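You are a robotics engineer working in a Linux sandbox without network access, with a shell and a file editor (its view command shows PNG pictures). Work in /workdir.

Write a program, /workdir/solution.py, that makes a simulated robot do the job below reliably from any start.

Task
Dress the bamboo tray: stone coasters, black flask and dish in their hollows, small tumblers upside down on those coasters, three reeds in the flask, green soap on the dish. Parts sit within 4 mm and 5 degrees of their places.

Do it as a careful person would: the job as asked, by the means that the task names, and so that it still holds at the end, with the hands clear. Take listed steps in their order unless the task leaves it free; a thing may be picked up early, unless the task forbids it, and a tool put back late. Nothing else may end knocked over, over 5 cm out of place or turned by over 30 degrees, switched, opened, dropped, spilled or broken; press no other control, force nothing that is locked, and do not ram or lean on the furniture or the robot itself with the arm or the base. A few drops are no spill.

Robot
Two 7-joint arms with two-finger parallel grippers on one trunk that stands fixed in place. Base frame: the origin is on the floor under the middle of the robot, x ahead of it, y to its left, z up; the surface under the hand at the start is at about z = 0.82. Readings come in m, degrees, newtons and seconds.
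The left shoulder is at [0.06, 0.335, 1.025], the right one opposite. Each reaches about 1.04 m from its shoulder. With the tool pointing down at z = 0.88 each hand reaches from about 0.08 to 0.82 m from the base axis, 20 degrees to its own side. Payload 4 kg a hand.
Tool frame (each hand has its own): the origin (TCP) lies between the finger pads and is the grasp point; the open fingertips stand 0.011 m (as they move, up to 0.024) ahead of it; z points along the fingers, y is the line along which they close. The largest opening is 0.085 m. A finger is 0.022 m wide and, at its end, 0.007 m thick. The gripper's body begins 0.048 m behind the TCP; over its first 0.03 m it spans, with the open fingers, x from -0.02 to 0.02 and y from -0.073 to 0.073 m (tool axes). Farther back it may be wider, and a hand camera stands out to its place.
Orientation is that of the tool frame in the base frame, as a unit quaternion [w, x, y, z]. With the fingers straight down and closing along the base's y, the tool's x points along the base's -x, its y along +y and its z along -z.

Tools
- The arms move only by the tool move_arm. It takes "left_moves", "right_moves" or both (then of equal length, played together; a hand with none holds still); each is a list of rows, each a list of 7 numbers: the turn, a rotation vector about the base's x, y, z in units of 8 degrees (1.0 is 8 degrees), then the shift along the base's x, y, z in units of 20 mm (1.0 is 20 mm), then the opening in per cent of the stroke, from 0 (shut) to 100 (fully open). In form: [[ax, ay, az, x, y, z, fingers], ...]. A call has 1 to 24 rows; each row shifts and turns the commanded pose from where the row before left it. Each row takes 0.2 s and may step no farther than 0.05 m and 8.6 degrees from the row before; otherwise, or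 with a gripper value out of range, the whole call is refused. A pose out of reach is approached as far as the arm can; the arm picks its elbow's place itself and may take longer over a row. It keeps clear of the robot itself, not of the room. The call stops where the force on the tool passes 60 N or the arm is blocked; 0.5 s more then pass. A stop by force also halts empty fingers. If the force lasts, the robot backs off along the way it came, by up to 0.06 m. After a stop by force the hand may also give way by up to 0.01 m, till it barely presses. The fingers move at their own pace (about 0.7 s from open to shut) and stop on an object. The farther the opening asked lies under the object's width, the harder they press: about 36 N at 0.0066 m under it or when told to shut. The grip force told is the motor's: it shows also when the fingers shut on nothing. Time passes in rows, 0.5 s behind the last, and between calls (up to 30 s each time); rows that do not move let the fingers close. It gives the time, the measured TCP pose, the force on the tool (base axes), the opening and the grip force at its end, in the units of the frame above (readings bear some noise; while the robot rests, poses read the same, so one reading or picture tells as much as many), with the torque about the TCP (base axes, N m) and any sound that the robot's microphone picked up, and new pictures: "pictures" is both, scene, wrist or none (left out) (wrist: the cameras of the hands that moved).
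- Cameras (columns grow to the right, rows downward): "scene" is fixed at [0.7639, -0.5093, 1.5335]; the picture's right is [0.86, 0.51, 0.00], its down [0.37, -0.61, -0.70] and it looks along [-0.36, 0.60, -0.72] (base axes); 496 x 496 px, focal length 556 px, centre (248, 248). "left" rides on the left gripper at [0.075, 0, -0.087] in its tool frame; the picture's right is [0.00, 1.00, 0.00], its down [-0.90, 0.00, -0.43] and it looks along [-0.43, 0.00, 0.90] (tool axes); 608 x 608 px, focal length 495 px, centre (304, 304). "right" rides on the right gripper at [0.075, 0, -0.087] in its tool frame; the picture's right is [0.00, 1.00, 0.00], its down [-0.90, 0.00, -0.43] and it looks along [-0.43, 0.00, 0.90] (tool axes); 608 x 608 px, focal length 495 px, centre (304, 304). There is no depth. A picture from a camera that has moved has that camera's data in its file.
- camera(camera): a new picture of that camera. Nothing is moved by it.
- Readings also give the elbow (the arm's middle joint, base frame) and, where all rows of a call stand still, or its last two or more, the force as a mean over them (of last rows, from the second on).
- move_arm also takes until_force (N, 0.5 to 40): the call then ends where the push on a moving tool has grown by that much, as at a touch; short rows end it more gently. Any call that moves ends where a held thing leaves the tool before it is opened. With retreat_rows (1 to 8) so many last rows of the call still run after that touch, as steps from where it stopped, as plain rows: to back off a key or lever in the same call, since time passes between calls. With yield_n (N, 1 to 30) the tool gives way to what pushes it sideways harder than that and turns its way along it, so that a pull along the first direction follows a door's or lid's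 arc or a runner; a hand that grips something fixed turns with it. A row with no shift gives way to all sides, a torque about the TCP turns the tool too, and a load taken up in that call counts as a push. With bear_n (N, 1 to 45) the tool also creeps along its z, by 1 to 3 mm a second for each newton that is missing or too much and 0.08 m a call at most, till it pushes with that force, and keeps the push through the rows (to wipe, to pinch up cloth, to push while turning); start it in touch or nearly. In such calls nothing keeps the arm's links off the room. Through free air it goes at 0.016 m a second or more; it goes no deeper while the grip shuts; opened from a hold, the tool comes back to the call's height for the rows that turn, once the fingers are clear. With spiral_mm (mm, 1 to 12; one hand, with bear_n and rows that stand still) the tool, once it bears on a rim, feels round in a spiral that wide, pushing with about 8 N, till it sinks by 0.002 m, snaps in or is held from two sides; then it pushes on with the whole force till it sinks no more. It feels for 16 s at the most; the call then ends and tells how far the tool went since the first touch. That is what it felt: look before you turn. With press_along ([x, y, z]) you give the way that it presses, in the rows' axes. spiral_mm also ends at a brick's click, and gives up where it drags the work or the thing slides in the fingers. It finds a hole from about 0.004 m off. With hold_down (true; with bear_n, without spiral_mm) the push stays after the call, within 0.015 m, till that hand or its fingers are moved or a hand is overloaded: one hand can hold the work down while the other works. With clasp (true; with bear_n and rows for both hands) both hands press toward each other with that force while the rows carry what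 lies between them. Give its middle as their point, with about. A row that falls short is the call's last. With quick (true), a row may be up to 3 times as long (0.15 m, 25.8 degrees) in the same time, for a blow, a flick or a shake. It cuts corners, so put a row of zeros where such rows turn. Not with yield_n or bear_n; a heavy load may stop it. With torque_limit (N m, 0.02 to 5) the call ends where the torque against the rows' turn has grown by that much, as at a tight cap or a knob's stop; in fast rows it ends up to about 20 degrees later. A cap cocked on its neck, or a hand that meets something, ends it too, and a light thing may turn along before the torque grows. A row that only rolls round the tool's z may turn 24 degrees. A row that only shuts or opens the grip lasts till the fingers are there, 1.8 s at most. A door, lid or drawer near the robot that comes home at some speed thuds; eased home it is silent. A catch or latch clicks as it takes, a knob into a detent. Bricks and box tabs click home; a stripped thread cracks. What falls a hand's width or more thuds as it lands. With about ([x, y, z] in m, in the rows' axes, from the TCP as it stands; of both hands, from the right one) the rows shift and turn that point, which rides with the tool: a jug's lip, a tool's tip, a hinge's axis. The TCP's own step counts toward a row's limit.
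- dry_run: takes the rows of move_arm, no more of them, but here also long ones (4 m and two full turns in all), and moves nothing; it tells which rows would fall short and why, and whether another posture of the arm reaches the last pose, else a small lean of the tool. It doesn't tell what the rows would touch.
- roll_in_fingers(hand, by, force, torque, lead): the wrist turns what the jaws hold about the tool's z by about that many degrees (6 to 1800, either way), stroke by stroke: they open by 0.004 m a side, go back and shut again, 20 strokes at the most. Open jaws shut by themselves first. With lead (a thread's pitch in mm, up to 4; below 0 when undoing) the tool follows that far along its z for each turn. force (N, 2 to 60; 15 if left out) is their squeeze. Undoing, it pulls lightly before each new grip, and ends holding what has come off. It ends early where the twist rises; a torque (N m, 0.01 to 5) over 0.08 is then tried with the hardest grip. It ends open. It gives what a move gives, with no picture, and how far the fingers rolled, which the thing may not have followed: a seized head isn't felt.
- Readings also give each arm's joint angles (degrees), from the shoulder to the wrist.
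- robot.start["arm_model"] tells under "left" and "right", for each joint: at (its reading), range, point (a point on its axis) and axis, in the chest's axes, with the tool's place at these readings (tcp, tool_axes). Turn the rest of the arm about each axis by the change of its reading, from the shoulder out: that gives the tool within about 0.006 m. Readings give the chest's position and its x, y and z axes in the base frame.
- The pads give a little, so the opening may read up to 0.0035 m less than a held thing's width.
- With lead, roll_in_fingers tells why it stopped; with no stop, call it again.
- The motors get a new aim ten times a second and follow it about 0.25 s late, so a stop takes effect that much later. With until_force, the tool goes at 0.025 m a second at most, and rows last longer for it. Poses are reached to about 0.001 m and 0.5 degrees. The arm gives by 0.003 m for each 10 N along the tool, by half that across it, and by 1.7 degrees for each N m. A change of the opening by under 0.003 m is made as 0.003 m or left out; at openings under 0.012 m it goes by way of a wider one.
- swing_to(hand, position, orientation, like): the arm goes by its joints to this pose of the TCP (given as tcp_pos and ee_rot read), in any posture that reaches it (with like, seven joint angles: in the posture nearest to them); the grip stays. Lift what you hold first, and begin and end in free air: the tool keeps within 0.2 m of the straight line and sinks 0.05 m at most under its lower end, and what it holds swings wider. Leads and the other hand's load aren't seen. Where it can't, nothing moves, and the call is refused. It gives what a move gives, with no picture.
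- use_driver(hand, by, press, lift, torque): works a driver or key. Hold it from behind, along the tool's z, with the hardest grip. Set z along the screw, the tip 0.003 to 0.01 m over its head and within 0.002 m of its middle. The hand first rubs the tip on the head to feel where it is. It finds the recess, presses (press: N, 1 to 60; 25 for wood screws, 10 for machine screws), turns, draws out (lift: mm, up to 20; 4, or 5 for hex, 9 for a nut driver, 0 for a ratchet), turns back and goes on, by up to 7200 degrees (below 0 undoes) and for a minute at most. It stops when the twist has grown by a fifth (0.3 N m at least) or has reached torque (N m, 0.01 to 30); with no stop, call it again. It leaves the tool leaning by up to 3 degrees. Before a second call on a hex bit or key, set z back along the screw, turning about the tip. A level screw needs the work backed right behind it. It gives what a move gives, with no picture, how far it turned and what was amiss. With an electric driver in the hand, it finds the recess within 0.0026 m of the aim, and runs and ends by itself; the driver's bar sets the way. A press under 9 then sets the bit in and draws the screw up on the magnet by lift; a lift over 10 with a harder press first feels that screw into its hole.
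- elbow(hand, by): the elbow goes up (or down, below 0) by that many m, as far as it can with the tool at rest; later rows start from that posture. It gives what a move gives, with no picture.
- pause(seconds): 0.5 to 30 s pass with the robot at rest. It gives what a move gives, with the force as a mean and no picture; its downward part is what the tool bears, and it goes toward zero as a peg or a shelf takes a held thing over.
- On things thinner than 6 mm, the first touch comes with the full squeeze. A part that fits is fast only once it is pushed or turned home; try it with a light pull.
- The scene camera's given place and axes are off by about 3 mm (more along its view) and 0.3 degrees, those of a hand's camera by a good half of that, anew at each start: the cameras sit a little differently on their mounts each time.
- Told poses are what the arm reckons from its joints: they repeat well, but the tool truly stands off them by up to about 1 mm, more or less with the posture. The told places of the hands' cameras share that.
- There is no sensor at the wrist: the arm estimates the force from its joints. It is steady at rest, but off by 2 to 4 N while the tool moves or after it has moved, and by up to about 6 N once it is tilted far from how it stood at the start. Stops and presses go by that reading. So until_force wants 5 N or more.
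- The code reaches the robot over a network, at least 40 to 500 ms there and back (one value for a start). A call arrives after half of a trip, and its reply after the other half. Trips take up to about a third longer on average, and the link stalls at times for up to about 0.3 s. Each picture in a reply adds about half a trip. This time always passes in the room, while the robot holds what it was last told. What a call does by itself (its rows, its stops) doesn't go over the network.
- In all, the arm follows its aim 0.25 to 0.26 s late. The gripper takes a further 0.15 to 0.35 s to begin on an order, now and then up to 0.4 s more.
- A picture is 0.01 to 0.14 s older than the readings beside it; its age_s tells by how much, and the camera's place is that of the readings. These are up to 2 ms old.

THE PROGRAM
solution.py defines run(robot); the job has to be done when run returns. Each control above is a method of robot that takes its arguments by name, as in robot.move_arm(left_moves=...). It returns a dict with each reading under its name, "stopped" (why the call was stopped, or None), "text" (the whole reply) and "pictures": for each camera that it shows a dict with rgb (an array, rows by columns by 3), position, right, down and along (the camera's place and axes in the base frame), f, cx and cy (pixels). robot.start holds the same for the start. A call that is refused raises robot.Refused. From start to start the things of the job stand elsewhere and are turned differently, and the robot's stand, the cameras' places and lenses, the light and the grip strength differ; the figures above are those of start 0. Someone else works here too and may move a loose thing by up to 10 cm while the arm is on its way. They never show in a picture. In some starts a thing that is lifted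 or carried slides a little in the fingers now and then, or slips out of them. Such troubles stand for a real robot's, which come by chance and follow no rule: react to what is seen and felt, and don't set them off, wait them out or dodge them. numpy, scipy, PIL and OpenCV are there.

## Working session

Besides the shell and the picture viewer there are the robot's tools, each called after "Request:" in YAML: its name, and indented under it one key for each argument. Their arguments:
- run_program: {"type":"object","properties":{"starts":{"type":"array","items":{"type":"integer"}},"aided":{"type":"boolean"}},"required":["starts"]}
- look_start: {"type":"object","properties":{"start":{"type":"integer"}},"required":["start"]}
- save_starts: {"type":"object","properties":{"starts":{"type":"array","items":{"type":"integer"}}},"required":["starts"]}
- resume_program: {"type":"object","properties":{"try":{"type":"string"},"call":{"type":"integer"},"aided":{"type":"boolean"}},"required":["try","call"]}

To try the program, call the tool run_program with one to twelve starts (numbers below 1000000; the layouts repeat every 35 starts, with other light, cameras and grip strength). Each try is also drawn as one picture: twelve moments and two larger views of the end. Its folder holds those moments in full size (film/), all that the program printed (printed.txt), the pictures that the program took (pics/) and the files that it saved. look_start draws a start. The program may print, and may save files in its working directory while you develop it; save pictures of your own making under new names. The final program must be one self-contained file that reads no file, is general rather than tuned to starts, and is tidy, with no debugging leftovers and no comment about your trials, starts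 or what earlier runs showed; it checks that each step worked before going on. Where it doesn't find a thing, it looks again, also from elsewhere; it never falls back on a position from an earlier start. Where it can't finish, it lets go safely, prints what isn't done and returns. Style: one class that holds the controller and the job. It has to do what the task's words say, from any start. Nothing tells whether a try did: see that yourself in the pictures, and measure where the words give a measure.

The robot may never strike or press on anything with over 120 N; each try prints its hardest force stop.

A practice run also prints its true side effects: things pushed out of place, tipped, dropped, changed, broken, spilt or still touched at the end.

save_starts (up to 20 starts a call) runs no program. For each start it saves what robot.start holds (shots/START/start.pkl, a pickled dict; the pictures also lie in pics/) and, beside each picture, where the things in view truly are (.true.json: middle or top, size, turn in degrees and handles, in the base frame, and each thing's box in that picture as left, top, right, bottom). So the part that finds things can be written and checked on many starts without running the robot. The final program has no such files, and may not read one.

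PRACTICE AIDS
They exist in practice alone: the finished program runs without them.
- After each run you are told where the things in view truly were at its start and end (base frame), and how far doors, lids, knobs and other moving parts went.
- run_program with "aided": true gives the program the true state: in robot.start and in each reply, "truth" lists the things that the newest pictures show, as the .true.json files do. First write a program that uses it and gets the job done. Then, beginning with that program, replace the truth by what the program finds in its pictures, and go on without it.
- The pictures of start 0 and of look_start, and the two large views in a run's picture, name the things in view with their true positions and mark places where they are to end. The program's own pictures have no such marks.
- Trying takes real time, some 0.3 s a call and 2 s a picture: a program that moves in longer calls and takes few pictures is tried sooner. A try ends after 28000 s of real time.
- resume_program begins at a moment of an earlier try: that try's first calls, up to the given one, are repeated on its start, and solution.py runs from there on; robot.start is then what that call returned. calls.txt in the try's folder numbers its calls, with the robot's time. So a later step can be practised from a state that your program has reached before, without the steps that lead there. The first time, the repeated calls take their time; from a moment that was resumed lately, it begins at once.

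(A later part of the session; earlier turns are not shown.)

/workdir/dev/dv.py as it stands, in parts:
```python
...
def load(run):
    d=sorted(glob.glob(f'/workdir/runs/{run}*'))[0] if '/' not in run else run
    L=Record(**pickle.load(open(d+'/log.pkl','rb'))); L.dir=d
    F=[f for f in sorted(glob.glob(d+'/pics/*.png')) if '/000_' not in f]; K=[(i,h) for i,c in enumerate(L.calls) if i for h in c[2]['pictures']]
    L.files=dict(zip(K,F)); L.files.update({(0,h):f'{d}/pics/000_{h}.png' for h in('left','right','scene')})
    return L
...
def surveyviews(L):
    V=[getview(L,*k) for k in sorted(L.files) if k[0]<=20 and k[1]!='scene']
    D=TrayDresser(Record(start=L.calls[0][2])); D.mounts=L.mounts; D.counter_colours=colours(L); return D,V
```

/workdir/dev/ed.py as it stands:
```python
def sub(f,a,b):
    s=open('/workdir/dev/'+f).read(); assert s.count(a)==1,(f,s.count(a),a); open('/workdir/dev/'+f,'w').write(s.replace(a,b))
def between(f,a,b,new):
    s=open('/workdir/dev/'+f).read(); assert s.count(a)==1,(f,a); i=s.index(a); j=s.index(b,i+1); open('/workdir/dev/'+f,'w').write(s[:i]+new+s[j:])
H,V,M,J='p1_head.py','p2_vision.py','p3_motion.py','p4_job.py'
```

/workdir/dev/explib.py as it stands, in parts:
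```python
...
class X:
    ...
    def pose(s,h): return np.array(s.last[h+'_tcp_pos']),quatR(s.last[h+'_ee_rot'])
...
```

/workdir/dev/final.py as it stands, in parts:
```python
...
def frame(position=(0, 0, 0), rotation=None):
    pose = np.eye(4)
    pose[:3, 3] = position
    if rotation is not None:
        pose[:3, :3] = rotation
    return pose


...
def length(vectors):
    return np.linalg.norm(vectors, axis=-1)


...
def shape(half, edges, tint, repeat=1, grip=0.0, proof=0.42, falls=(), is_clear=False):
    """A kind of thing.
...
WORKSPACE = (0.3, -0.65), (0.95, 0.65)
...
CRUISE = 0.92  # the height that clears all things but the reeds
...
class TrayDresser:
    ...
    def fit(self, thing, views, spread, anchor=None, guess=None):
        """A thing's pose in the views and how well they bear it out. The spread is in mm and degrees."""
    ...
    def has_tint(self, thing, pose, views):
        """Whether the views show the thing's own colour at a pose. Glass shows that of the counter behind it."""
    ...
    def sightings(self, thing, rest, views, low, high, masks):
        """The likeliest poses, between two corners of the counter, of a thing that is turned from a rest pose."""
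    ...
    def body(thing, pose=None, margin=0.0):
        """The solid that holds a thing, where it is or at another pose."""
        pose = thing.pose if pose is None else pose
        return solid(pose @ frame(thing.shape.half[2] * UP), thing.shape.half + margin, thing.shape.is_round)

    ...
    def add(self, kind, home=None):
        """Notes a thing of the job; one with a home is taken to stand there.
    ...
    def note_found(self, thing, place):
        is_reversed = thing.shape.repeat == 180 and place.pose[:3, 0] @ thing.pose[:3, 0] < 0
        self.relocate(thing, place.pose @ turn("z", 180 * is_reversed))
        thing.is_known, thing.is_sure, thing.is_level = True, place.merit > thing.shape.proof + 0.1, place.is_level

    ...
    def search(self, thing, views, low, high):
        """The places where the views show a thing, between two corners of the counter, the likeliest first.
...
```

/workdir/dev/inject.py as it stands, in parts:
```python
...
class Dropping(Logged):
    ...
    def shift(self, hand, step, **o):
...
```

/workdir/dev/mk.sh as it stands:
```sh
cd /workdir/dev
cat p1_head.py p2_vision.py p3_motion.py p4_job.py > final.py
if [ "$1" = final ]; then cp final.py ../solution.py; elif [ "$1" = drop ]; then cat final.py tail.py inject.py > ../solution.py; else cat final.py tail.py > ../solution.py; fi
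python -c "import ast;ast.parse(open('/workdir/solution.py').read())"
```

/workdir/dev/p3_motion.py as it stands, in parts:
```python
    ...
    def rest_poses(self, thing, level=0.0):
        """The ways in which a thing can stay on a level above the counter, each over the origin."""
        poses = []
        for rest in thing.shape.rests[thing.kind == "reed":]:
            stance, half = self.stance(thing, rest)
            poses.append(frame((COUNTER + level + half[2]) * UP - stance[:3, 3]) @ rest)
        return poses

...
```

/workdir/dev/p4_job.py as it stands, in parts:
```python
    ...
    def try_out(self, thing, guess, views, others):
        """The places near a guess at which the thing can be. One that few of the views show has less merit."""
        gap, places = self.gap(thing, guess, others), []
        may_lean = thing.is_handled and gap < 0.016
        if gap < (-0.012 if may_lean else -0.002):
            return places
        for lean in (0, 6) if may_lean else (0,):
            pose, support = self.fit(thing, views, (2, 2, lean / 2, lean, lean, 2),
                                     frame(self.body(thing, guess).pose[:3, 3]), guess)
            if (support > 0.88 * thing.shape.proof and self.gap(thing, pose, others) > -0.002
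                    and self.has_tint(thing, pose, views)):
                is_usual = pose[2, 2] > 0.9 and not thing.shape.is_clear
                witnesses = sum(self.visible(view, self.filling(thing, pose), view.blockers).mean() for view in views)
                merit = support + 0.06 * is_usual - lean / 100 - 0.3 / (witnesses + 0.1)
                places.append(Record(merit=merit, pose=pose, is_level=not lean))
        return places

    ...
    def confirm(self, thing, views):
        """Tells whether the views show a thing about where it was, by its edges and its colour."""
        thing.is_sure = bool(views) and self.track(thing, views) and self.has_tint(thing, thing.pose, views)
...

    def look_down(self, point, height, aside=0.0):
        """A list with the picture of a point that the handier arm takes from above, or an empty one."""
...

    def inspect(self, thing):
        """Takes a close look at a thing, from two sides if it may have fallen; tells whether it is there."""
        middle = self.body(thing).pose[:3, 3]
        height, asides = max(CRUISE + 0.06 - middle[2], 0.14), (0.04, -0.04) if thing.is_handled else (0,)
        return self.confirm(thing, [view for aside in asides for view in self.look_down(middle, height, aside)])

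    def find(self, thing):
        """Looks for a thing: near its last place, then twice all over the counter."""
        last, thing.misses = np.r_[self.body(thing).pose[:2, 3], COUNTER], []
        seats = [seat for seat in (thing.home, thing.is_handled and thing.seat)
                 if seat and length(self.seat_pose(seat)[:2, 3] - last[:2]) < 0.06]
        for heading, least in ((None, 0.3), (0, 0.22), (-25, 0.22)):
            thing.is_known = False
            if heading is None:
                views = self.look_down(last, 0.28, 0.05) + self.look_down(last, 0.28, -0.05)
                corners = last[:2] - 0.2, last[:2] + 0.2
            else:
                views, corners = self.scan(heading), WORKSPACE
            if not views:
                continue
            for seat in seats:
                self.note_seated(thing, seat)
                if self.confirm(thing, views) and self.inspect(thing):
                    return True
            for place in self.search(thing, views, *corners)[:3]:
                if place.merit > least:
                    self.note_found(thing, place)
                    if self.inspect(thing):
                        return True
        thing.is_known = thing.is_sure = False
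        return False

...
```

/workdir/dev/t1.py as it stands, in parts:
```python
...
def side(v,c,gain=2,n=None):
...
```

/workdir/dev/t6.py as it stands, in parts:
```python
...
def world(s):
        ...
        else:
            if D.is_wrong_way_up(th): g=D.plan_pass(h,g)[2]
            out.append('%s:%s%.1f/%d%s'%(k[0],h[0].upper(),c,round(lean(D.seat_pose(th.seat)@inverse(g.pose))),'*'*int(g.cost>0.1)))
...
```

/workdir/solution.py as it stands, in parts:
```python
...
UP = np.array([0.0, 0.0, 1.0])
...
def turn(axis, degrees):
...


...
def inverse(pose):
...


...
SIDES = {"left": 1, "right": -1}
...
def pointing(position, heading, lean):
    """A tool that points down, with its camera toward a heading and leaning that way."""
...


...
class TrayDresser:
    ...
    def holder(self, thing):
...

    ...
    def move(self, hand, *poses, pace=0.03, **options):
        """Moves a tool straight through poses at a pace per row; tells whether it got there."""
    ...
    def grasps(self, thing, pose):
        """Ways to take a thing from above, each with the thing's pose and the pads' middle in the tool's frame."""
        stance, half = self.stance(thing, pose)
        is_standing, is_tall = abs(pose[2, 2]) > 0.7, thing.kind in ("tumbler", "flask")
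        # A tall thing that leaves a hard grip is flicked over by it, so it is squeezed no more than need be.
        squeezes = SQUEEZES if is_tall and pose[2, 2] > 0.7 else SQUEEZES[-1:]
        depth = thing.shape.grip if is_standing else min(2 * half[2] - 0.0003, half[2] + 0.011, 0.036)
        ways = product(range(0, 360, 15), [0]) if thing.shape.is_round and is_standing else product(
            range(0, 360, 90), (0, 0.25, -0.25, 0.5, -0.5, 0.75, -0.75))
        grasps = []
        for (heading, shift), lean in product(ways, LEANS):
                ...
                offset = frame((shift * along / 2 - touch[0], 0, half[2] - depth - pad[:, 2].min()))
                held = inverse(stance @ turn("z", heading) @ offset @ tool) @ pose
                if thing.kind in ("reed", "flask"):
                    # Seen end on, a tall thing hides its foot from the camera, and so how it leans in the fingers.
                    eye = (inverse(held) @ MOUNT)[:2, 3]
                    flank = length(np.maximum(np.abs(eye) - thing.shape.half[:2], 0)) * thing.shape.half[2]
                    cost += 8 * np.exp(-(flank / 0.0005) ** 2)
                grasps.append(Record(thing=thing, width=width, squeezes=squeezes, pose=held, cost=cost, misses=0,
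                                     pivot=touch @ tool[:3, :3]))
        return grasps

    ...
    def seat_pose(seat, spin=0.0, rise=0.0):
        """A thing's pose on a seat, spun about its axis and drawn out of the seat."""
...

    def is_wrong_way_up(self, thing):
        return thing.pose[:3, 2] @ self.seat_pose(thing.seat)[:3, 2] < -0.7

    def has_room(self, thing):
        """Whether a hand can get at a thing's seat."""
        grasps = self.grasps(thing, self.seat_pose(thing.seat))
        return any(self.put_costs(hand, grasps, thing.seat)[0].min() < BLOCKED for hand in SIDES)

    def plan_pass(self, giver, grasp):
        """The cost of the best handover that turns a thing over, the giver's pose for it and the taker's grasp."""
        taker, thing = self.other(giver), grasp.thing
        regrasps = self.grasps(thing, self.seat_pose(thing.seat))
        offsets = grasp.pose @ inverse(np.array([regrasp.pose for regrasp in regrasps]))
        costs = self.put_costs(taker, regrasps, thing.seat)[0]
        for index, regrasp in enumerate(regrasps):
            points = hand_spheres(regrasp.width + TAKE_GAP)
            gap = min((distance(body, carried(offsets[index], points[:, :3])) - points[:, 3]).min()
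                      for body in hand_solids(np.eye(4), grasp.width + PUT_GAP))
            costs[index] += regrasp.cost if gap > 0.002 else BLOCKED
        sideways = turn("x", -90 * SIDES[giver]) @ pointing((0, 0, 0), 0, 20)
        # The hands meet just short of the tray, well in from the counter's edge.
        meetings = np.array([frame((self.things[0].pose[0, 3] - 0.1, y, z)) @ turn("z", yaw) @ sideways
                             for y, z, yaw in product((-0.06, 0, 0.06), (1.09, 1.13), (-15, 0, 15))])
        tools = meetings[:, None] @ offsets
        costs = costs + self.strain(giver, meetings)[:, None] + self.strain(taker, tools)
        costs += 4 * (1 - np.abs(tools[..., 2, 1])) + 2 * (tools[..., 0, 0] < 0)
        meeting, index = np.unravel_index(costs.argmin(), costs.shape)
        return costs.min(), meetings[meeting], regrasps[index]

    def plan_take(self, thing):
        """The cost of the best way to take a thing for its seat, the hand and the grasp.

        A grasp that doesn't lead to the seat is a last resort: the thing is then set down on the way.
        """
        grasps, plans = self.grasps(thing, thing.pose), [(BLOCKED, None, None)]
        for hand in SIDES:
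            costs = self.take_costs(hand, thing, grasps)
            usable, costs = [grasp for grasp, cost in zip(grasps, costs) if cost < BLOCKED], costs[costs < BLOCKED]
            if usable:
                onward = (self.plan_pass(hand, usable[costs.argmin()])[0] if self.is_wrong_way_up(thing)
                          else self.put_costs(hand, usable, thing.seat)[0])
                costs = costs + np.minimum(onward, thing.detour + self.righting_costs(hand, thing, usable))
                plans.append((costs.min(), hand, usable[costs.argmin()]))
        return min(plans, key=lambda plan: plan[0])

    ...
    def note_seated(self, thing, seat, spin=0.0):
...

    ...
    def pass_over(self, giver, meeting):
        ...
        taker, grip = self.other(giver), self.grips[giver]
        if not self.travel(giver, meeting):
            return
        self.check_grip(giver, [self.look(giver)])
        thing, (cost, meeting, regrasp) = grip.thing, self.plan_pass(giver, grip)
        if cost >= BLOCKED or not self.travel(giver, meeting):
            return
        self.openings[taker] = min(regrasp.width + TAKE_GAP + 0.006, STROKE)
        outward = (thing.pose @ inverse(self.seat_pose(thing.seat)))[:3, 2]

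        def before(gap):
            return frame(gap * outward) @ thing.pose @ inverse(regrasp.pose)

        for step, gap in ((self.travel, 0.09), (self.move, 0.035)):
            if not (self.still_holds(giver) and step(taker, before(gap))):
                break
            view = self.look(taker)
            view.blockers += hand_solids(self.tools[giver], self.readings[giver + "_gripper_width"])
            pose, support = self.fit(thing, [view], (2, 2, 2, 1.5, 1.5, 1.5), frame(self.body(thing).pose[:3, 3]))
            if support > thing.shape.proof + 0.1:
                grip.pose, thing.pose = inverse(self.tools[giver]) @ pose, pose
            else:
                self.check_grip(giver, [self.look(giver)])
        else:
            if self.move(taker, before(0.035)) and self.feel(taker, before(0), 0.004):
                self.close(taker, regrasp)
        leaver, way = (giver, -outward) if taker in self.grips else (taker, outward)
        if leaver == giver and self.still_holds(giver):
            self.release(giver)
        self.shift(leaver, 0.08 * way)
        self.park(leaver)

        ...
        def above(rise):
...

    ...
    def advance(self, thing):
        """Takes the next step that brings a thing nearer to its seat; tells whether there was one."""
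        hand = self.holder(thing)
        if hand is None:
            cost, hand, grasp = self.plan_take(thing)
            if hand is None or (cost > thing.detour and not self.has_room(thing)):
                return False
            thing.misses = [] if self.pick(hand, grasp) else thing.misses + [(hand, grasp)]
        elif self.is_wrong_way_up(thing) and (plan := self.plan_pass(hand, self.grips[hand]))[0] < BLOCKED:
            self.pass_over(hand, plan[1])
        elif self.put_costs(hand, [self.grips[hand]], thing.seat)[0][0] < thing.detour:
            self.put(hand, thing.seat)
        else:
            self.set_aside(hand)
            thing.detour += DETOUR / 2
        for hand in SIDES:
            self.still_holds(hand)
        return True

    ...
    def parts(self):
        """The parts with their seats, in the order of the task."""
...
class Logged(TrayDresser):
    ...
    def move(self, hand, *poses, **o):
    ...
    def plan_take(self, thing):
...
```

View /tmp/a.png

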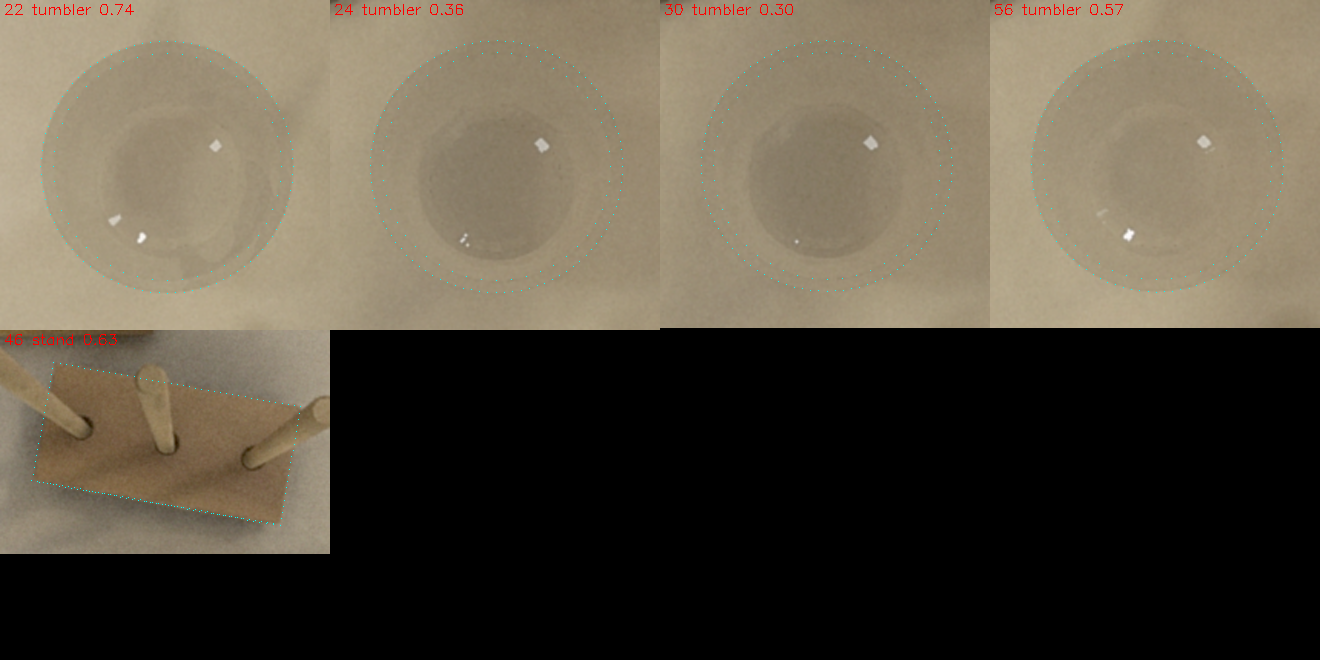

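```bash
cd /workdir/dev; for k in tumbler stand coaster flask dish soap reed tray; do grep -h " fit $k " ../runs/02[234]*/dev.log | awk '{print $5}' | sort -n | awk -v k=$k '{a[NR]=$1} END{printf "%s n=%d low:",k,NR; for(i=1;i<=NR&&i<=200;i+=(i<20?2:20))printf " %s",a[i]; print " median",a[int(NR/2)]}' | cut -c1-170; done; python - <<'E'
from dv import *
L=load('024_start230')
for f in L.fits:
    if f['kind']=='tumbler' and not f['guess'] and f['call']<60: c,h,p,_=f['views'][0]; print(c,h,p[:3,3]-f['pose'][:3,3],p[:3,0])
L=load('024_start228'); D,V=surveyviews(L)
tr=D.add('tray'); D.note_found(tr,D.search(tr,V,*WORKSPACE)[0]); st=D.add('stand')
for g in D.sightings(st,D.rest_poses(st)[0],V,*WORKSPACE,[D.body(tr)])[:4]:
    p,s=D.fit(st,V,(2,2,0,0,0,2),frame(D.body(st,g).pose[:3,3]),g); print(p[:3,3],s,D.has_tint(st,p,V))
E
grep -h " search stand" ../runs/02[234]*/dev.log | awk '{print $5}' | sort -n | head -12 | tr '\n' ' '
```

```text
tumbler n=476 low: 0.16 0.22 0.23 0.24 0.24 0.25 0.25 0.26 0.26 0.27 0.28 0.31 0.35 0.47 0.50 0.51 0.51 0.53 0.54 median 0.59
stand n=235 low: 0.58 0.60 0.61 0.63 0.64 0.65 0.66 0.66 0.66 0.68 0.68 0.72 0.78 0.80 0.82 0.84 0.86 0.87 0.88 median 0.84
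coaster n=243 low: 0.04 0.09 0.10 0.12 0.61 0.62 0.64 0.65 0.66 0.67 0.68 0.73 0.77 0.79 0.81 0.83 0.87 0.91 0.94 median 0.83
flask n=622 low: 0.02 0.03 0.03 0.55 0.58 0.59 0.60 0.60 0.60 0.60 0.61 0.64 0.66 0.67 0.68 0.68 0.69 0.70 0.71 median 0.74
dish n=228 low: 0.06 0.74 0.74 0.76 0.77 0.78 0.78 0.78 0.79 0.79 0.80 0.84 0.86 0.87 0.88 0.89 0.90 0.91 0.92 median 0.89
soap n=138 low: 0.60 0.62 0.65 0.66 0.66 0.66 0.67 0.68 0.70 0.71 0.72 0.75 0.80 0.84 0.88 0.92 median 0.80
reed n=449 low: 0.59 0.59 0.60 0.61 0.62 0.62 0.63 0.64 0.64 0.65 0.65 0.68 0.70 0.71 0.72 0.73 0.74 0.74 0.75 median 0.77
tray n=6 low: 0.51 0.82 0.84 median 0.82
22 left [-0.01 -0.    0.29] [ 0.   -1.    0.01]
24 left [-0.02  0.    0.29] [ 0. -1.  0.]
30 left [-0.02  0.    0.29] [ 0. -1.  0.]
56 left [-0.01 -0.    0.29] [ 0.01 -1.   -0.  ]
[0.73 0.42 0.82] 0.43775572357306247 False
[ 0.59 -0.28  0.82] 0.3962266882649909 True
[0.75 0.42 0.82] 0.31577610842810727 False
[0.87 0.14 0.82] 0.30681104119934294 False
stand stand 0.47 0.48 0.51 0.51 0.53 0.55 0.56 0.57 0.57 0.57 
```

```bash
cd /workdir/dev && python - <<'E'
from ed import *
between(J,"    def inspect(self, thing):","    def find(",'''    def inspect(self, thing):
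        """Takes a close look at a thing, then if need be one from farther aside; tells whether it is there.

        One that may have fallen has to show from two sides.
        """
        middle = self.body(thing).pose[:3, 3]
        height = max(CRUISE + 0.06 - middle[2], 0.14)
        for asides in (0.04, -0.04) if thing.is_handled else (0,), (0.09, -0.09):
            if self.confirm(thing, [view for aside in asides for view in self.look_down(middle, height, aside)]):
                return True
        return False

''')
sub(J,"support > 0.88 * thing.shape.proof","support > 0.78 * thing.shape.proof")
E
sed -i 's/for asides in (0.04, -0.04) if thing.is_handled else (0,), (0.09, -0.09):/for asides in [(0.04, -0.04) if thing.is_handled else (0,), (0.09, -0.09)]:/' p4_job.py; sh mk.sh; cat > k11.py <<'E'
# survey offline: does the top place of each thing match where the run later measured it?
from dv import *
import re
for r in sorted(sum((glob.glob('/workdir/runs/%s*'%a) for a in sys.argv[1:]),[])):
    L=load(r); D,V=surveyviews(L); out=[]
    old=re.findall(r'^ 20 .*?search (\w+)(?: ([\d.]+) \[([^\]]*)\])?',open(r+'/dev.log').read(),re.M)
    for (kind,m,p) in old[:9]:
        th=D.add(kind); P=D.search(th,V,*WORKSPACE)
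        if P: D.note_found(th,P[0])
        same=P and p and length(P[0].pose[:3,3]*1000-np.array(p.split(),float))<4
        if not same or (len(P)>1 and kind not in('tumbler','coaster') and P[1].merit>P[0].merit-.12): out.append('%s old %s new %s'%(kind,m,[('%.2f'%q.merit,q.pose[:2,3].round(2).tolist()) for q in P[:2]]))
    print(r[-3:],*out,flush=True)
E
(python k11.py 022 > /tmp/k1.txt &) ; python k11.py 024 > /tmp/k2.txt; sleep 20; cat /tmp/k1.txt /tmp/k2.txt | awk 'NF>1' | cut -c1-200
```

```text
Still running in the background as job /tmp/bash_jobs.1000/873afb797d70 (pid 9843).
```

```bash
cat /tmp/bash_jobs.1000/873afb797d70/stdout /tmp/bash_jobs.1000/873afb797d70/stderr; wc -l /tmp/k1.txt /tmp/k2.txt
```

```text
228 stand old  new [('0.40', [0.59, -0.28])]
 12 /tmp/k1.txt
 12 /tmp/k2.txt
 24 total
```

```bash
cd /workdir/dev && mkdir -p old8 && cp p?_*.py old8/ && python - <<'E'
from ed import *
between(M,"    def is_wrong_way_up(self, thing):","    def has_room(",'''    def needs_passing(self, thing):
        """Whether a thing has to change hands: it is the wrong way up, or a reed that lies or is held crosswise."""
        if thing.kind == "reed":
            hand = self.holder(thing)
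            return abs((self.grips[hand] if hand else thing).pose[2, 2]) < 0.48
        return thing.pose[:3, 2] @ self.seat_pose(thing.seat)[:3, 2] < -0.7

''')
sub(M,"if self.is_wrong_way_up(thing)","if self.needs_passing(thing)")
sub(J,"elif self.is_wrong_way_up(thing)","elif self.needs_passing(thing)")
between(M,'        sideways = turn("x", -90 * SIDES[giver])',"        tools = meetings[:, None] @ offsets",'''        # The hands meet just short of the tray, well in from the counter's edge, with the thing on its side.
        bearings = [tilt @ pointing((0, 0, 0), 0, 20)
                    for tilt in (turn("x", -90 * SIDES[giver]), turn("z", 90), turn("z", -90))]
        meetings = np.array([frame((self.things[0].pose[0, 3] - 0.1, y, z)) @ turn("z", yaw) @ bearing
                             for y, z, yaw, bearing in product((-0.06, 0, 0.06), (1.09, 1.13), (-15, 0, 15), bearings)])
''')
sub(M,'''        """Ways to take a thing from above, each with the thing's pose and the pads' middle in the tool's frame."""
''','''        """Ways to take a thing from above.

        Each tells, in the tool's frame, the thing's pose, the middle of the pads' touch and the way out.
        """
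''')
sub(M,"pivot=touch @ tool[:3, :3]))","pivot=touch @ tool[:3, :3], way_out=UP @ tool[:3, :3]))")
sub(J,'''        outward = (thing.pose @ inverse(self.seat_pose(thing.seat)))[:3, 2]

        def before(gap):
            return frame(gap * outward) @ thing.pose @ inverse(regrasp.pose)
''','''
        def before(gap):
            return thing.pose @ inverse(regrasp.pose) @ frame(gap * regrasp.way_out)
''')
sub(J,'''        leaver, way = (giver, -outward) if taker in self.grips else (taker, outward)
''','''        leaver, way_out = (giver, grip.way_out) if taker in self.grips else (taker, regrasp.way_out)
''')
sub(J,"        self.shift(leaver, 0.08 * way)\n","        self.move(leaver, self.tools[leaver] @ frame(0.08 * way_out))\n")
E
sed -i 's/is_wrong_way_up/needs_passing/' t6.py
cat > t11.py <<'E'
from t6 import *
rng=np.random.default_rng(0)
for s in (0,1,2,5,9,21,28,30):
    D=world(s)
    if len(D.things)<12: continue
    P=D.parts(); c,h,g=D.plan_take(P[4]); c2,m,rg=D.plan_pass(h,g); out=['tumbler %.1f %s z%s'%(c2,m[:3,3],m[:3,2])]
    for th in P[:6]: D.note_seated(th,th.seat)
    th=P[6]; th.base=None
    for k in range(3):
        th.pose=frame((D.things[0].pose[0,3]-.17,rng.uniform(-.1,.3),0))@turn('z',rng.uniform(0,360))@D.rest_poses(th)[0]
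        c,h,g=D.plan_take(th)
        if h: c2,m,rg=D.plan_pass(h,g); out.append('| %s %.1f/%.1f x%.2f'%(h[0],c,c2,g.pose[2,2]))
    print(s,*out)
E
python t11.py; sed -e "s/^    MENU = .*/    MENU = [('reed', 'lift'), ('reed', 'carry'), ('reed', 'carry')]/" -e "/^            ('dish', 'carry')/d" inject.py > inject_reed.py; sh mk.sh; cat inject_reed.py >> ../solution.py; python -c "import ast;ast.parse(open('/workdir/solution.py').read())"
```

```text
0 tumbler 2.0 [0.53 0.06 1.13] z[ 0.34 -0.94 -0.  ] | r 0.0/0.0 x0.31 | l 0.3/0.0 x0.31 | l 0.4/0.1 x0.17
1 tumbler 1.7 [ 0.67 -0.06  1.13] z[ 0.34  0.94 -0.  ] | r 1.6/1.6 x-0.42 | l 1.5/1.4 x0.31 | l 1.6/1.5 x0.17
2 tumbler 1.1 [ 0.7  -0.06  1.13] z[ 0.09 -1.   -0.  ] | r 3.6/3.2 x0.53 | r 4.0/3.9 x0.42 | l 3.9/3.9 x-0.31
5 tumbler 0.4 [0.54 0.   1.13] z[ 0.09  1.   -0.  ] | l 0.9/0.8 x-0.17 | r 0.9/0.7 x0.17 | l 1.1/0.8 x-0.17
9 tumbler 0.9 [0.64 0.06 1.13] z[ 0.09  1.   -0.  ] | l 1.3/1.2 x-0.17 | l 0.5/0.4 x0.17 | r 1.1/1.1 x-0.31
21 tumbler 1.2 [0.64 0.06 1.13] z[ 0.09  1.   -0.  ] | l 1.2/1.1 x-0.17 | l 0.1/0.1 x0.31 | l 1.1/1.1 x-0.31
28 tumbler 1.8 [ 0.69 -0.06  1.13] z[ 0.34  0.94 -0.  ] | l 2.5/2.5 x0.31 | l 2.2/2.2 x-0.31 | l 2.2/2.2 x-0.31
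30 tumbler 1.8 [0.64 0.06 1.13] z[ 0.34 -0.94 -0.  ] | l 1.1/1.1 x-0.31 | l 0.2/0.1 x0.31 | r 1.1/1.0 x-0.31
```

```bash
cd /workdir/dev && cat mk.sh && cat inject_reed.py && wc -l p*.py && grep -n "needs_passing" -A14 p3_motion.py p4_job.py | head -120
```

```text
cd /workdir/dev
cat p1_head.py p2_vision.py p3_motion.py p4_job.py > final.py
if [ "$1" = final ]; then cp final.py ../solution.py; elif [ "$1" = drop ]; then cat final.py tail.py inject.py > ../solution.py; else cat final.py tail.py > ../solution.py; fi
python -c "import ast;ast.parse(open('/workdir/solution.py').read())"


# ================================================================ development: deliberate drops to exercise the recovery
class Dropping(Logged):
    MENU = [('reed', 'lift'), ('reed', 'carry'), ('reed', 'carry')]

    def arm(self):
        self.rng = np.random.default_rng(int(self.readings['pictures']['left']['rgb'].sum()))
        self.plan = [self.MENU[i] for i in self.rng.choice(len(self.MENU), 2, replace=False)]
        if self.plan[0][0] == self.plan[1][0]:
            self.plan.pop()

    def due(self, hand, mode):
        if hand not in self.grips:
            return False
        thing = self.grips[hand].thing
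        if (thing.kind, mode) in self.plan and not (mode == 'carry' and thing.kind == 'tumbler' and thing.pose[2, 2] > .5):
            self.plan.remove((thing.kind, mode))
            return True

    def let_go(self, hand, mode):
        thing, shut = self.grips[hand].thing, self.openings[hand]
        self.say('!! INJECT', thing.kind, mode, self.body(thing).pose[:3, 3] * 1000, 'tilt %.0f' % angle(thing.pose[:3, 2], UP))
        self.openings[hand] = min(self.grips[hand].width + .02, STROKE)
        self.play(hand, [np.zeros(6)] * 5)
        self.play(hand, [np.r_[0, 0, 0, 0, 0, 1]] * 2)
        self.openings[hand] = shut
        self.play(hand, [np.zeros(6)] * 5, pictures='both')
        self.say('!! LANDED', [(t['centre'], t['tilt']) for t in self.readings.get('truth') or [] if t['name'] == NAMES[thing.kind]])
        return False

    def shift(self, hand, step, **o):
        if o.get('pace') == 0.015 and step[2] > .03 and self.due(hand, 'lift'):
            thing = self.grips[hand].thing
            super().shift(hand, self.rng.uniform(.035, .055) * UP)
            if thing.kind != 'reed':
                c, way = self.body(thing).pose[:3, 3], np.radians(self.rng.uniform(-100, 100))
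                tilt = Rotation.from_rotvec(np.radians(self.rng.uniform(28, 40)) * np.array([-np.sin(way), np.cos(way), 0])).as_matrix()
                self.move(hand, frame(c, tilt) @ frame(-c) @ self.tools[hand])
            else:
                super().shift(hand, np.r_[self.rng.uniform(-.01, .01, 2), 0])
            return self.let_go(hand, 'lift')
        return super().shift(hand, step, **o)

    def travel(self, hand, goal):
        if hand in self.grips and goal[2, 2] < -.6 and length(self.body(self.grips[hand].thing, goal @ self.grips[hand].pose).pose[:2, 3] - self.things[0].pose[:2, 3]) < .15 and self.due(hand, 'carry'):
            super().travel(hand, frame(np.r_[self.rng.uniform(-.06, .01), self.rng.uniform(-.03, .03), 0]) @ goal)
            return hand in self.grips and self.still_holds(hand) and self.let_go(hand, 'carry')
        return super().travel(hand, goal)

    def work(self):
        self.arm()
        super().work()


Logged = Dropping
  315 p1_head.py
  256 p2_vision.py
  365 p3_motion.py
  479 p4_job.py
   36 pf.py
   36 pf2.py
   41 pf3.py
   43 pf4.py
 1571 total
p3_motion.py:288:    def needs_passing(self, thing):
p3_motion.py-289-        """Whether a thing has to change hands: it is the wrong way up, or a reed that lies or is held crosswise."""
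p3_motion.py-290-        if thing.kind == "reed":
p3_motion.py-291-            hand = self.holder(thing)
p3_motion.py-292-            return abs((self.grips[hand] if hand else thing).pose[2, 2]) < 0.48
p3_motion.py-293-        return thing.pose[:3, 2] @ self.seat_pose(thing.seat)[:3, 2] < -0.7
p3_motion.py-294-
p3_motion.py-295-    def has_room(self, thing):
p3_motion.py-296-        """Whether a hand can get at a thing's seat."""
p3_motion.py-297-        grasps = self.grasps(thing, self.seat_pose(thing.seat))
p3_motion.py-298-        return any(self.put_costs(hand, grasps, thing.seat)[0].min() < BLOCKED for hand in SIDES)
p3_motion.py-299-
p3_motion.py-300-    def plan_pass(self, giver, grasp):
p3_motion.py-301-        """The cost of the best handover that turns a thing over, the giver's pose for it and the taker's grasp."""
p3_motion.py-302-        taker, thing = self.other(giver), grasp.thing
--
p3_motion.py:332:                onward = (self.plan_pass(hand, usable[costs.argmin()])[0] if self.needs_passing(thing)
p3_motion.py-333-                          else self.put_costs(hand, usable, thing.seat)[0])
p3_motion.py-334-                costs = costs + np.minimum(onward, thing.detour + self.righting_costs(hand, thing, usable))
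p3_motion.py-335-                plans.append((costs.min(), hand, usable[costs.argmin()]))
p3_motion.py-336-        return min(plans, key=lambda plan: plan[0])
p3_motion.py-337-
p3_motion.py-338-    def rest_poses(self, thing, level=0.0):
p3_motion.py-339-        """The ways in which a thing can stay on a level above the counter, each over the origin."""
p3_motion.py-340-        poses = []
p3_motion.py-341-        for rest in thing.shape.rests[thing.kind == "reed":]:
p3_motion.py-342-            stance, half = self.stance(thing, rest)
p3_motion.py-343-            poses.append(frame((COUNTER + level + half[2]) * UP - stance[:3, 3]) @ rest)
p3_motion.py-344-        return poses
p3_motion.py-345-
p3_motion.py-346-    def spare_seat(self, hand):
--
p4_job.py:399:        elif self.needs_passing(thing) and (plan := self.plan_pass(hand, self.grips[hand]))[0] < BLOCKED:
p4_job.py-400-            self.pass_over(hand, plan[1])
p4_job.py-401-        elif self.put_costs(hand, [self.grips[hand]], thing.seat)[0][0] < thing.detour:
p4_job.py-402-            self.put(hand, thing.seat)
p4_job.py-403-        else:
p4_job.py-404-            self.set_aside(hand)
p4_job.py-405-            thing.detour += DETOUR / 2
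p4_job.py-406-        for hand in SIDES:
p4_job.py-407-            self.still_holds(hand)
p4_job.py-408-        return True
p4_job.py-409-
p4_job.py-410-    def settle(self, thing):
p4_job.py-411-        """Brings a thing to its seat, whatever becomes of it on the way."""
p4_job.py-412-        for steps_left in range(12, -1, -1):
p4_job.py-413-            if not (self.locate(thing) and self.locate(thing.seat.base)) or self.is_seated(thing):
```

Request:
run_program:
  starts: [64,65,66,68]
  aided: true

```text
start 64: the program ran to its end; ended at 688 s after 296 calls; force stops 0; side effects: none; picture: runs/025_start64/film.png
truly, at the start (base frame, m): bamboo tray middle [0.682, -0.016, 0.827], turned -90.0 degrees; stone coaster middle [0.478, 0.147, 0.825], turned 9.0 degrees; small tumbler middle [0.566, 0.28, 0.859], turned -145.0 degrees; stone coaster middle [0.576, 0.11, 0.825], turned -75.0 degrees; small tumbler middle [0.459, -0.001, 0.859], turned -156.0 degrees; scent flask middle [0.547, -0.009, 0.855], turned -13.0 degrees; thick reed middle [0.587, -0.086, 0.911], turned -102.0 degrees; thick reed middle [0.58, -0.118, 0.911], turned -102.0 degrees; thick reed middle [0.574, -0.149, 0.911], turned -102.0 degrees; small dish middle [0.476, -0.208, 0.827], turned 9.0 degrees; soap cake middle [0.697, -0.263, 0.828], turned 7.0 degrees; reed stand middle [0.582, -0.12, 0.837], turned -102.0 degrees
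truly, at the end (base frame, m): bamboo tray middle [0.682, -0.016, 0.827], turned -90.0 degrees; stone coaster middle [0.684, 0.026, 0.836], turned 23.0 degrees; small tumbler middle [0.682, 0.11, 0.881], turned 146.0 degrees; stone coaster middle [0.683, 0.11, 0.836], turned -89.0 degrees; small tumbler middle [0.682, 0.026, 0.881], turned 126.0 degrees; scent flask middle [0.682, -0.058, 0.866], turned 90.0 degrees; thick reed middle [0.682, -0.057, 0.931], turned 171.0 degrees; thick reed middle [0.683, -0.078, 0.931], turned -105.0 degrees; thick reed middle [0.682, -0.037, 0.931], turned -90.0 degrees; small dish middle [0.683, -0.141, 0.838], turned 91.0 degrees; soap cake middle [0.683, -0.142, 0.851], turned 67.0 degrees; drinking glass middle [0.633, -0.542, 0.864], turned -83.0 degrees
truly, parts that move: hair dryer switch slides from 0 (shut) to 16 (open) mm: -0 at the start, -0 to -0 on the way, -0 at the end; bamboo box drawer slides from 0 (shut) to 150 (open) mm: 0 at the start, 0 to 0 on the way, 0 at the end
The tray is dressed.

start 65: the program ran to its end; ended at 723 s after 331 calls; force stops 0; side effects: none; picture: runs/025_start65/film.png
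truly, at the start (base frame, m): bamboo tray middle [0.735, -0.1, 0.827], turned -90.0 degrees; stone coaster middle [0.547, 0.042, 0.825], turned -88.0 degrees; small tumbler middle [0.611, 0.211, 0.859], turned -144.0 degrees; stone coaster middle [0.608, -0.114, 0.825], turned 154.0 degrees; small tumbler middle [0.519, -0.144, 0.859], turned 95.0 degrees; scent flask middle [0.523, -0.368, 0.855], turned -19.0 degrees; thick reed middle [0.637, -0.21, 0.911], turned -95.0 degrees; thick reed middle [0.635, -0.242, 0.911], turned -95.0 degrees; thick reed middle [0.632, -0.273, 0.911], turned -95.0 degrees; small dish middle [0.542, -0.272, 0.827], turned -94.0 degrees; soap cake middle [0.679, -0.399, 0.828], turned 108.0 degrees; reed stand middle [0.636, -0.243, 0.837], turned -95.0 degrees
truly, at the end (base frame, m): bamboo tray middle [0.735, -0.1, 0.827], turned -90.0 degrees; stone coaster middle [0.735, 0.026, 0.836], turned -128.0 degrees; small tumbler middle [0.735, 0.027, 0.881], turned 114.0 degrees; stone coaster middle [0.736, -0.058, 0.836], turned -161.0 degrees; small tumbler middle [0.735, -0.058, 0.881], turned -109.0 degrees; scent flask middle [0.736, -0.142, 0.866], turned -90.0 degrees; thick reed middle [0.734, -0.162, 0.931], turned -59.0 degrees; thick reed middle [0.735, -0.122, 0.931], turned -135.0 degrees; thick reed middle [0.736, -0.143, 0.931], turned -177.0 degrees; small dish middle [0.734, -0.226, 0.838], turned -90.0 degrees; soap cake middle [0.735, -0.225, 0.851], turned 107.0 degrees; drinking glass middle [0.683, -0.642, 0.864], turned -83.0 degrees; cleaning cloth middle [0.597, 0.848, 0.823], its own corners [[0.487, 0.963, 0.823], [0.481, 0.745, 0.823], [0.701, 0.738, 0.823], [0.707, 0.956, 0.823]], 100% lying open
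truly, parts that move: hair dryer switch slides from 0 (shut) to 16 (open) mm: -0 at the start, -0 to -0 on the way, -0 at the end; bamboo box drawer slides from 0 (shut) to 150 (open) mm: 0 at the start, 0 to 0 on the way, 0 at the end
The tray is dressed.

start 66: the program ran to its end; ended at 759 s after 302 calls; force stops 0; side effects: none; picture: runs/025_start66/film.png
truly, at the start (base frame, m): bamboo tray middle [0.685, -0.1, 0.827], turned -90.0 degrees; stone coaster middle [0.661, 0.147, 0.825], turned -48.0 degrees; small tumbler middle [0.499, 0.053, 0.859], turned -40.0 degrees; stone coaster middle [0.489, -0.073, 0.825], turned -100.0 degrees; small tumbler middle [0.663, -0.366, 0.859], turned 159.0 degrees; scent flask middle [0.585, -0.112, 0.855], turned -116.0 degrees; thick reed middle [0.572, -0.239, 0.911], turned -107.0 degrees; thick reed middle [0.562, -0.27, 0.911], turned -107.0 degrees; thick reed middle [0.553, -0.3, 0.911], turned -107.0 degrees; small dish middle [0.463, -0.225, 0.827], turned -133.0 degrees; soap cake middle [0.503, -0.365, 0.828], turned 178.0 degrees; reed stand middle [0.564, -0.272, 0.837], turned -107.0 degrees; drinking glass middle [0.633, -0.642, 0.864], turned -83.0 degrees; spent reed middle [0.85, -0.002, 0.917], turned -90.0 degrees; hair dryer middle [0.836, 0.195, 0.857], turned -90.0 degrees; hair dryer switch middle [0.857, 0.148, 0.869], slid to -0.0 (shut 0.0, open 0.016)
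truly, at the end (base frame, m): bamboo tray middle [0.685, -0.1, 0.827], turned -90.0 degrees; stone coaster middle [0.686, 0.025, 0.836], turned -48.0 degrees; small tumbler middle [0.684, 0.026, 0.881], turned 8.0 degrees; stone coaster middle [0.686, -0.058, 0.836], turned -146.0 degrees; small tumbler middle [0.685, -0.058, 0.881], turned 170.0 degrees; scent flask middle [0.685, -0.142, 0.866], turned -90.0 degrees; thick reed middle [0.577, -0.176, 0.844], turned -12.0 degrees; thick reed middle [0.685, -0.162, 0.931], turned -167.0 degrees; thick reed middle [0.685, -0.121, 0.931], turned -45.0 degrees; small dish middle [0.685, -0.227, 0.838], turned -90.0 degrees; soap cake middle [0.685, -0.227, 0.851], turned 179.0 degrees; drinking glass middle [0.633, -0.642, 0.864], turned -83.0 degrees; cleaning cloth middle [0.547, 0.848, 0.823], its own corners [[0.437, 0.963, 0.823], [0.431, 0.745, 0.823], [0.651, 0.738, 0.823], [0.657, 0.955, 0.823]], 100% lying open
truly, parts that move: hair dryer switch slides from 0 (shut) to 16 (open) mm: -0 at the start, -0 to -0 on the way, -0 at the end; bamboo box drawer slides from 0 (shut) to 150 (open) mm: 0 at the start, 0 to 0 on the way, 0 at the end
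Not done: a reed isn't seen to be in its place.

start 68: the program ran to its end; ended at 1487 s after 572 calls; force stops 0; side effects: none; picture: runs/025_start68/film.png
truly, at the start (base frame, m): bamboo tray middle [0.785, -0.05, 0.827], turned -90.0 degrees; stone coaster middle [0.755, 0.19, 0.825], turned -17.0 degrees; small tumbler middle [0.657, 0.277, 0.859], turned 139.0 degrees; stone coaster middle [0.643, 0.059, 0.825], turned 141.0 degrees; small tumbler middle [0.563, -0.055, 0.859], turned 40.0 degrees; scent flask middle [0.66, -0.109, 0.855], turned 9.0 degrees; thick reed middle [0.661, -0.169, 0.911], turned -90.0 degrees; thick reed middle [0.661, -0.201, 0.911], turned -90.0 degrees; thick reed middle [0.661, -0.233, 0.911], turned -90.0 degrees; small dish middle [0.574, -0.227, 0.827], turned 15.0 degrees; soap cake middle [0.684, -0.352, 0.828], turned -157.0 degrees; reed stand middle [0.663, -0.202, 0.837], turned -90.0 degrees
truly, at the end (base frame, m): bamboo tray middle [0.785, -0.05, 0.827], turned -90.0 degrees; stone coaster middle [0.785, 0.076, 0.836], turned -61.0 degrees; small tumbler middle [0.786, 0.076, 0.881], turned -65.0 degrees; stone coaster middle [0.785, -0.008, 0.836], turned -173.0 degrees; small tumbler middle [0.785, -0.008, 0.881], turned -28.0 degrees; scent flask middle [0.785, -0.092, 0.866], turned 90.0 degrees; thick reed middle [0.657, 0.276, 0.823], turned -60.0 degrees; thick reed middle [0.783, -0.112, 0.931], turned -148.0 degrees; thick reed middle [0.784, -0.071, 0.931], turned -75.0 degrees; small dish middle [0.785, -0.176, 0.838], turned 90.0 degrees; soap cake middle [0.786, -0.175, 0.851], turned -158.0 degrees
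truly, parts that move: hair dryer switch slides from 0 (shut) to 16 (open) mm: -0 at the start, -0 to -0 on the way, -0 at the end
Not done: a reed isn't seen to be in its place.
```

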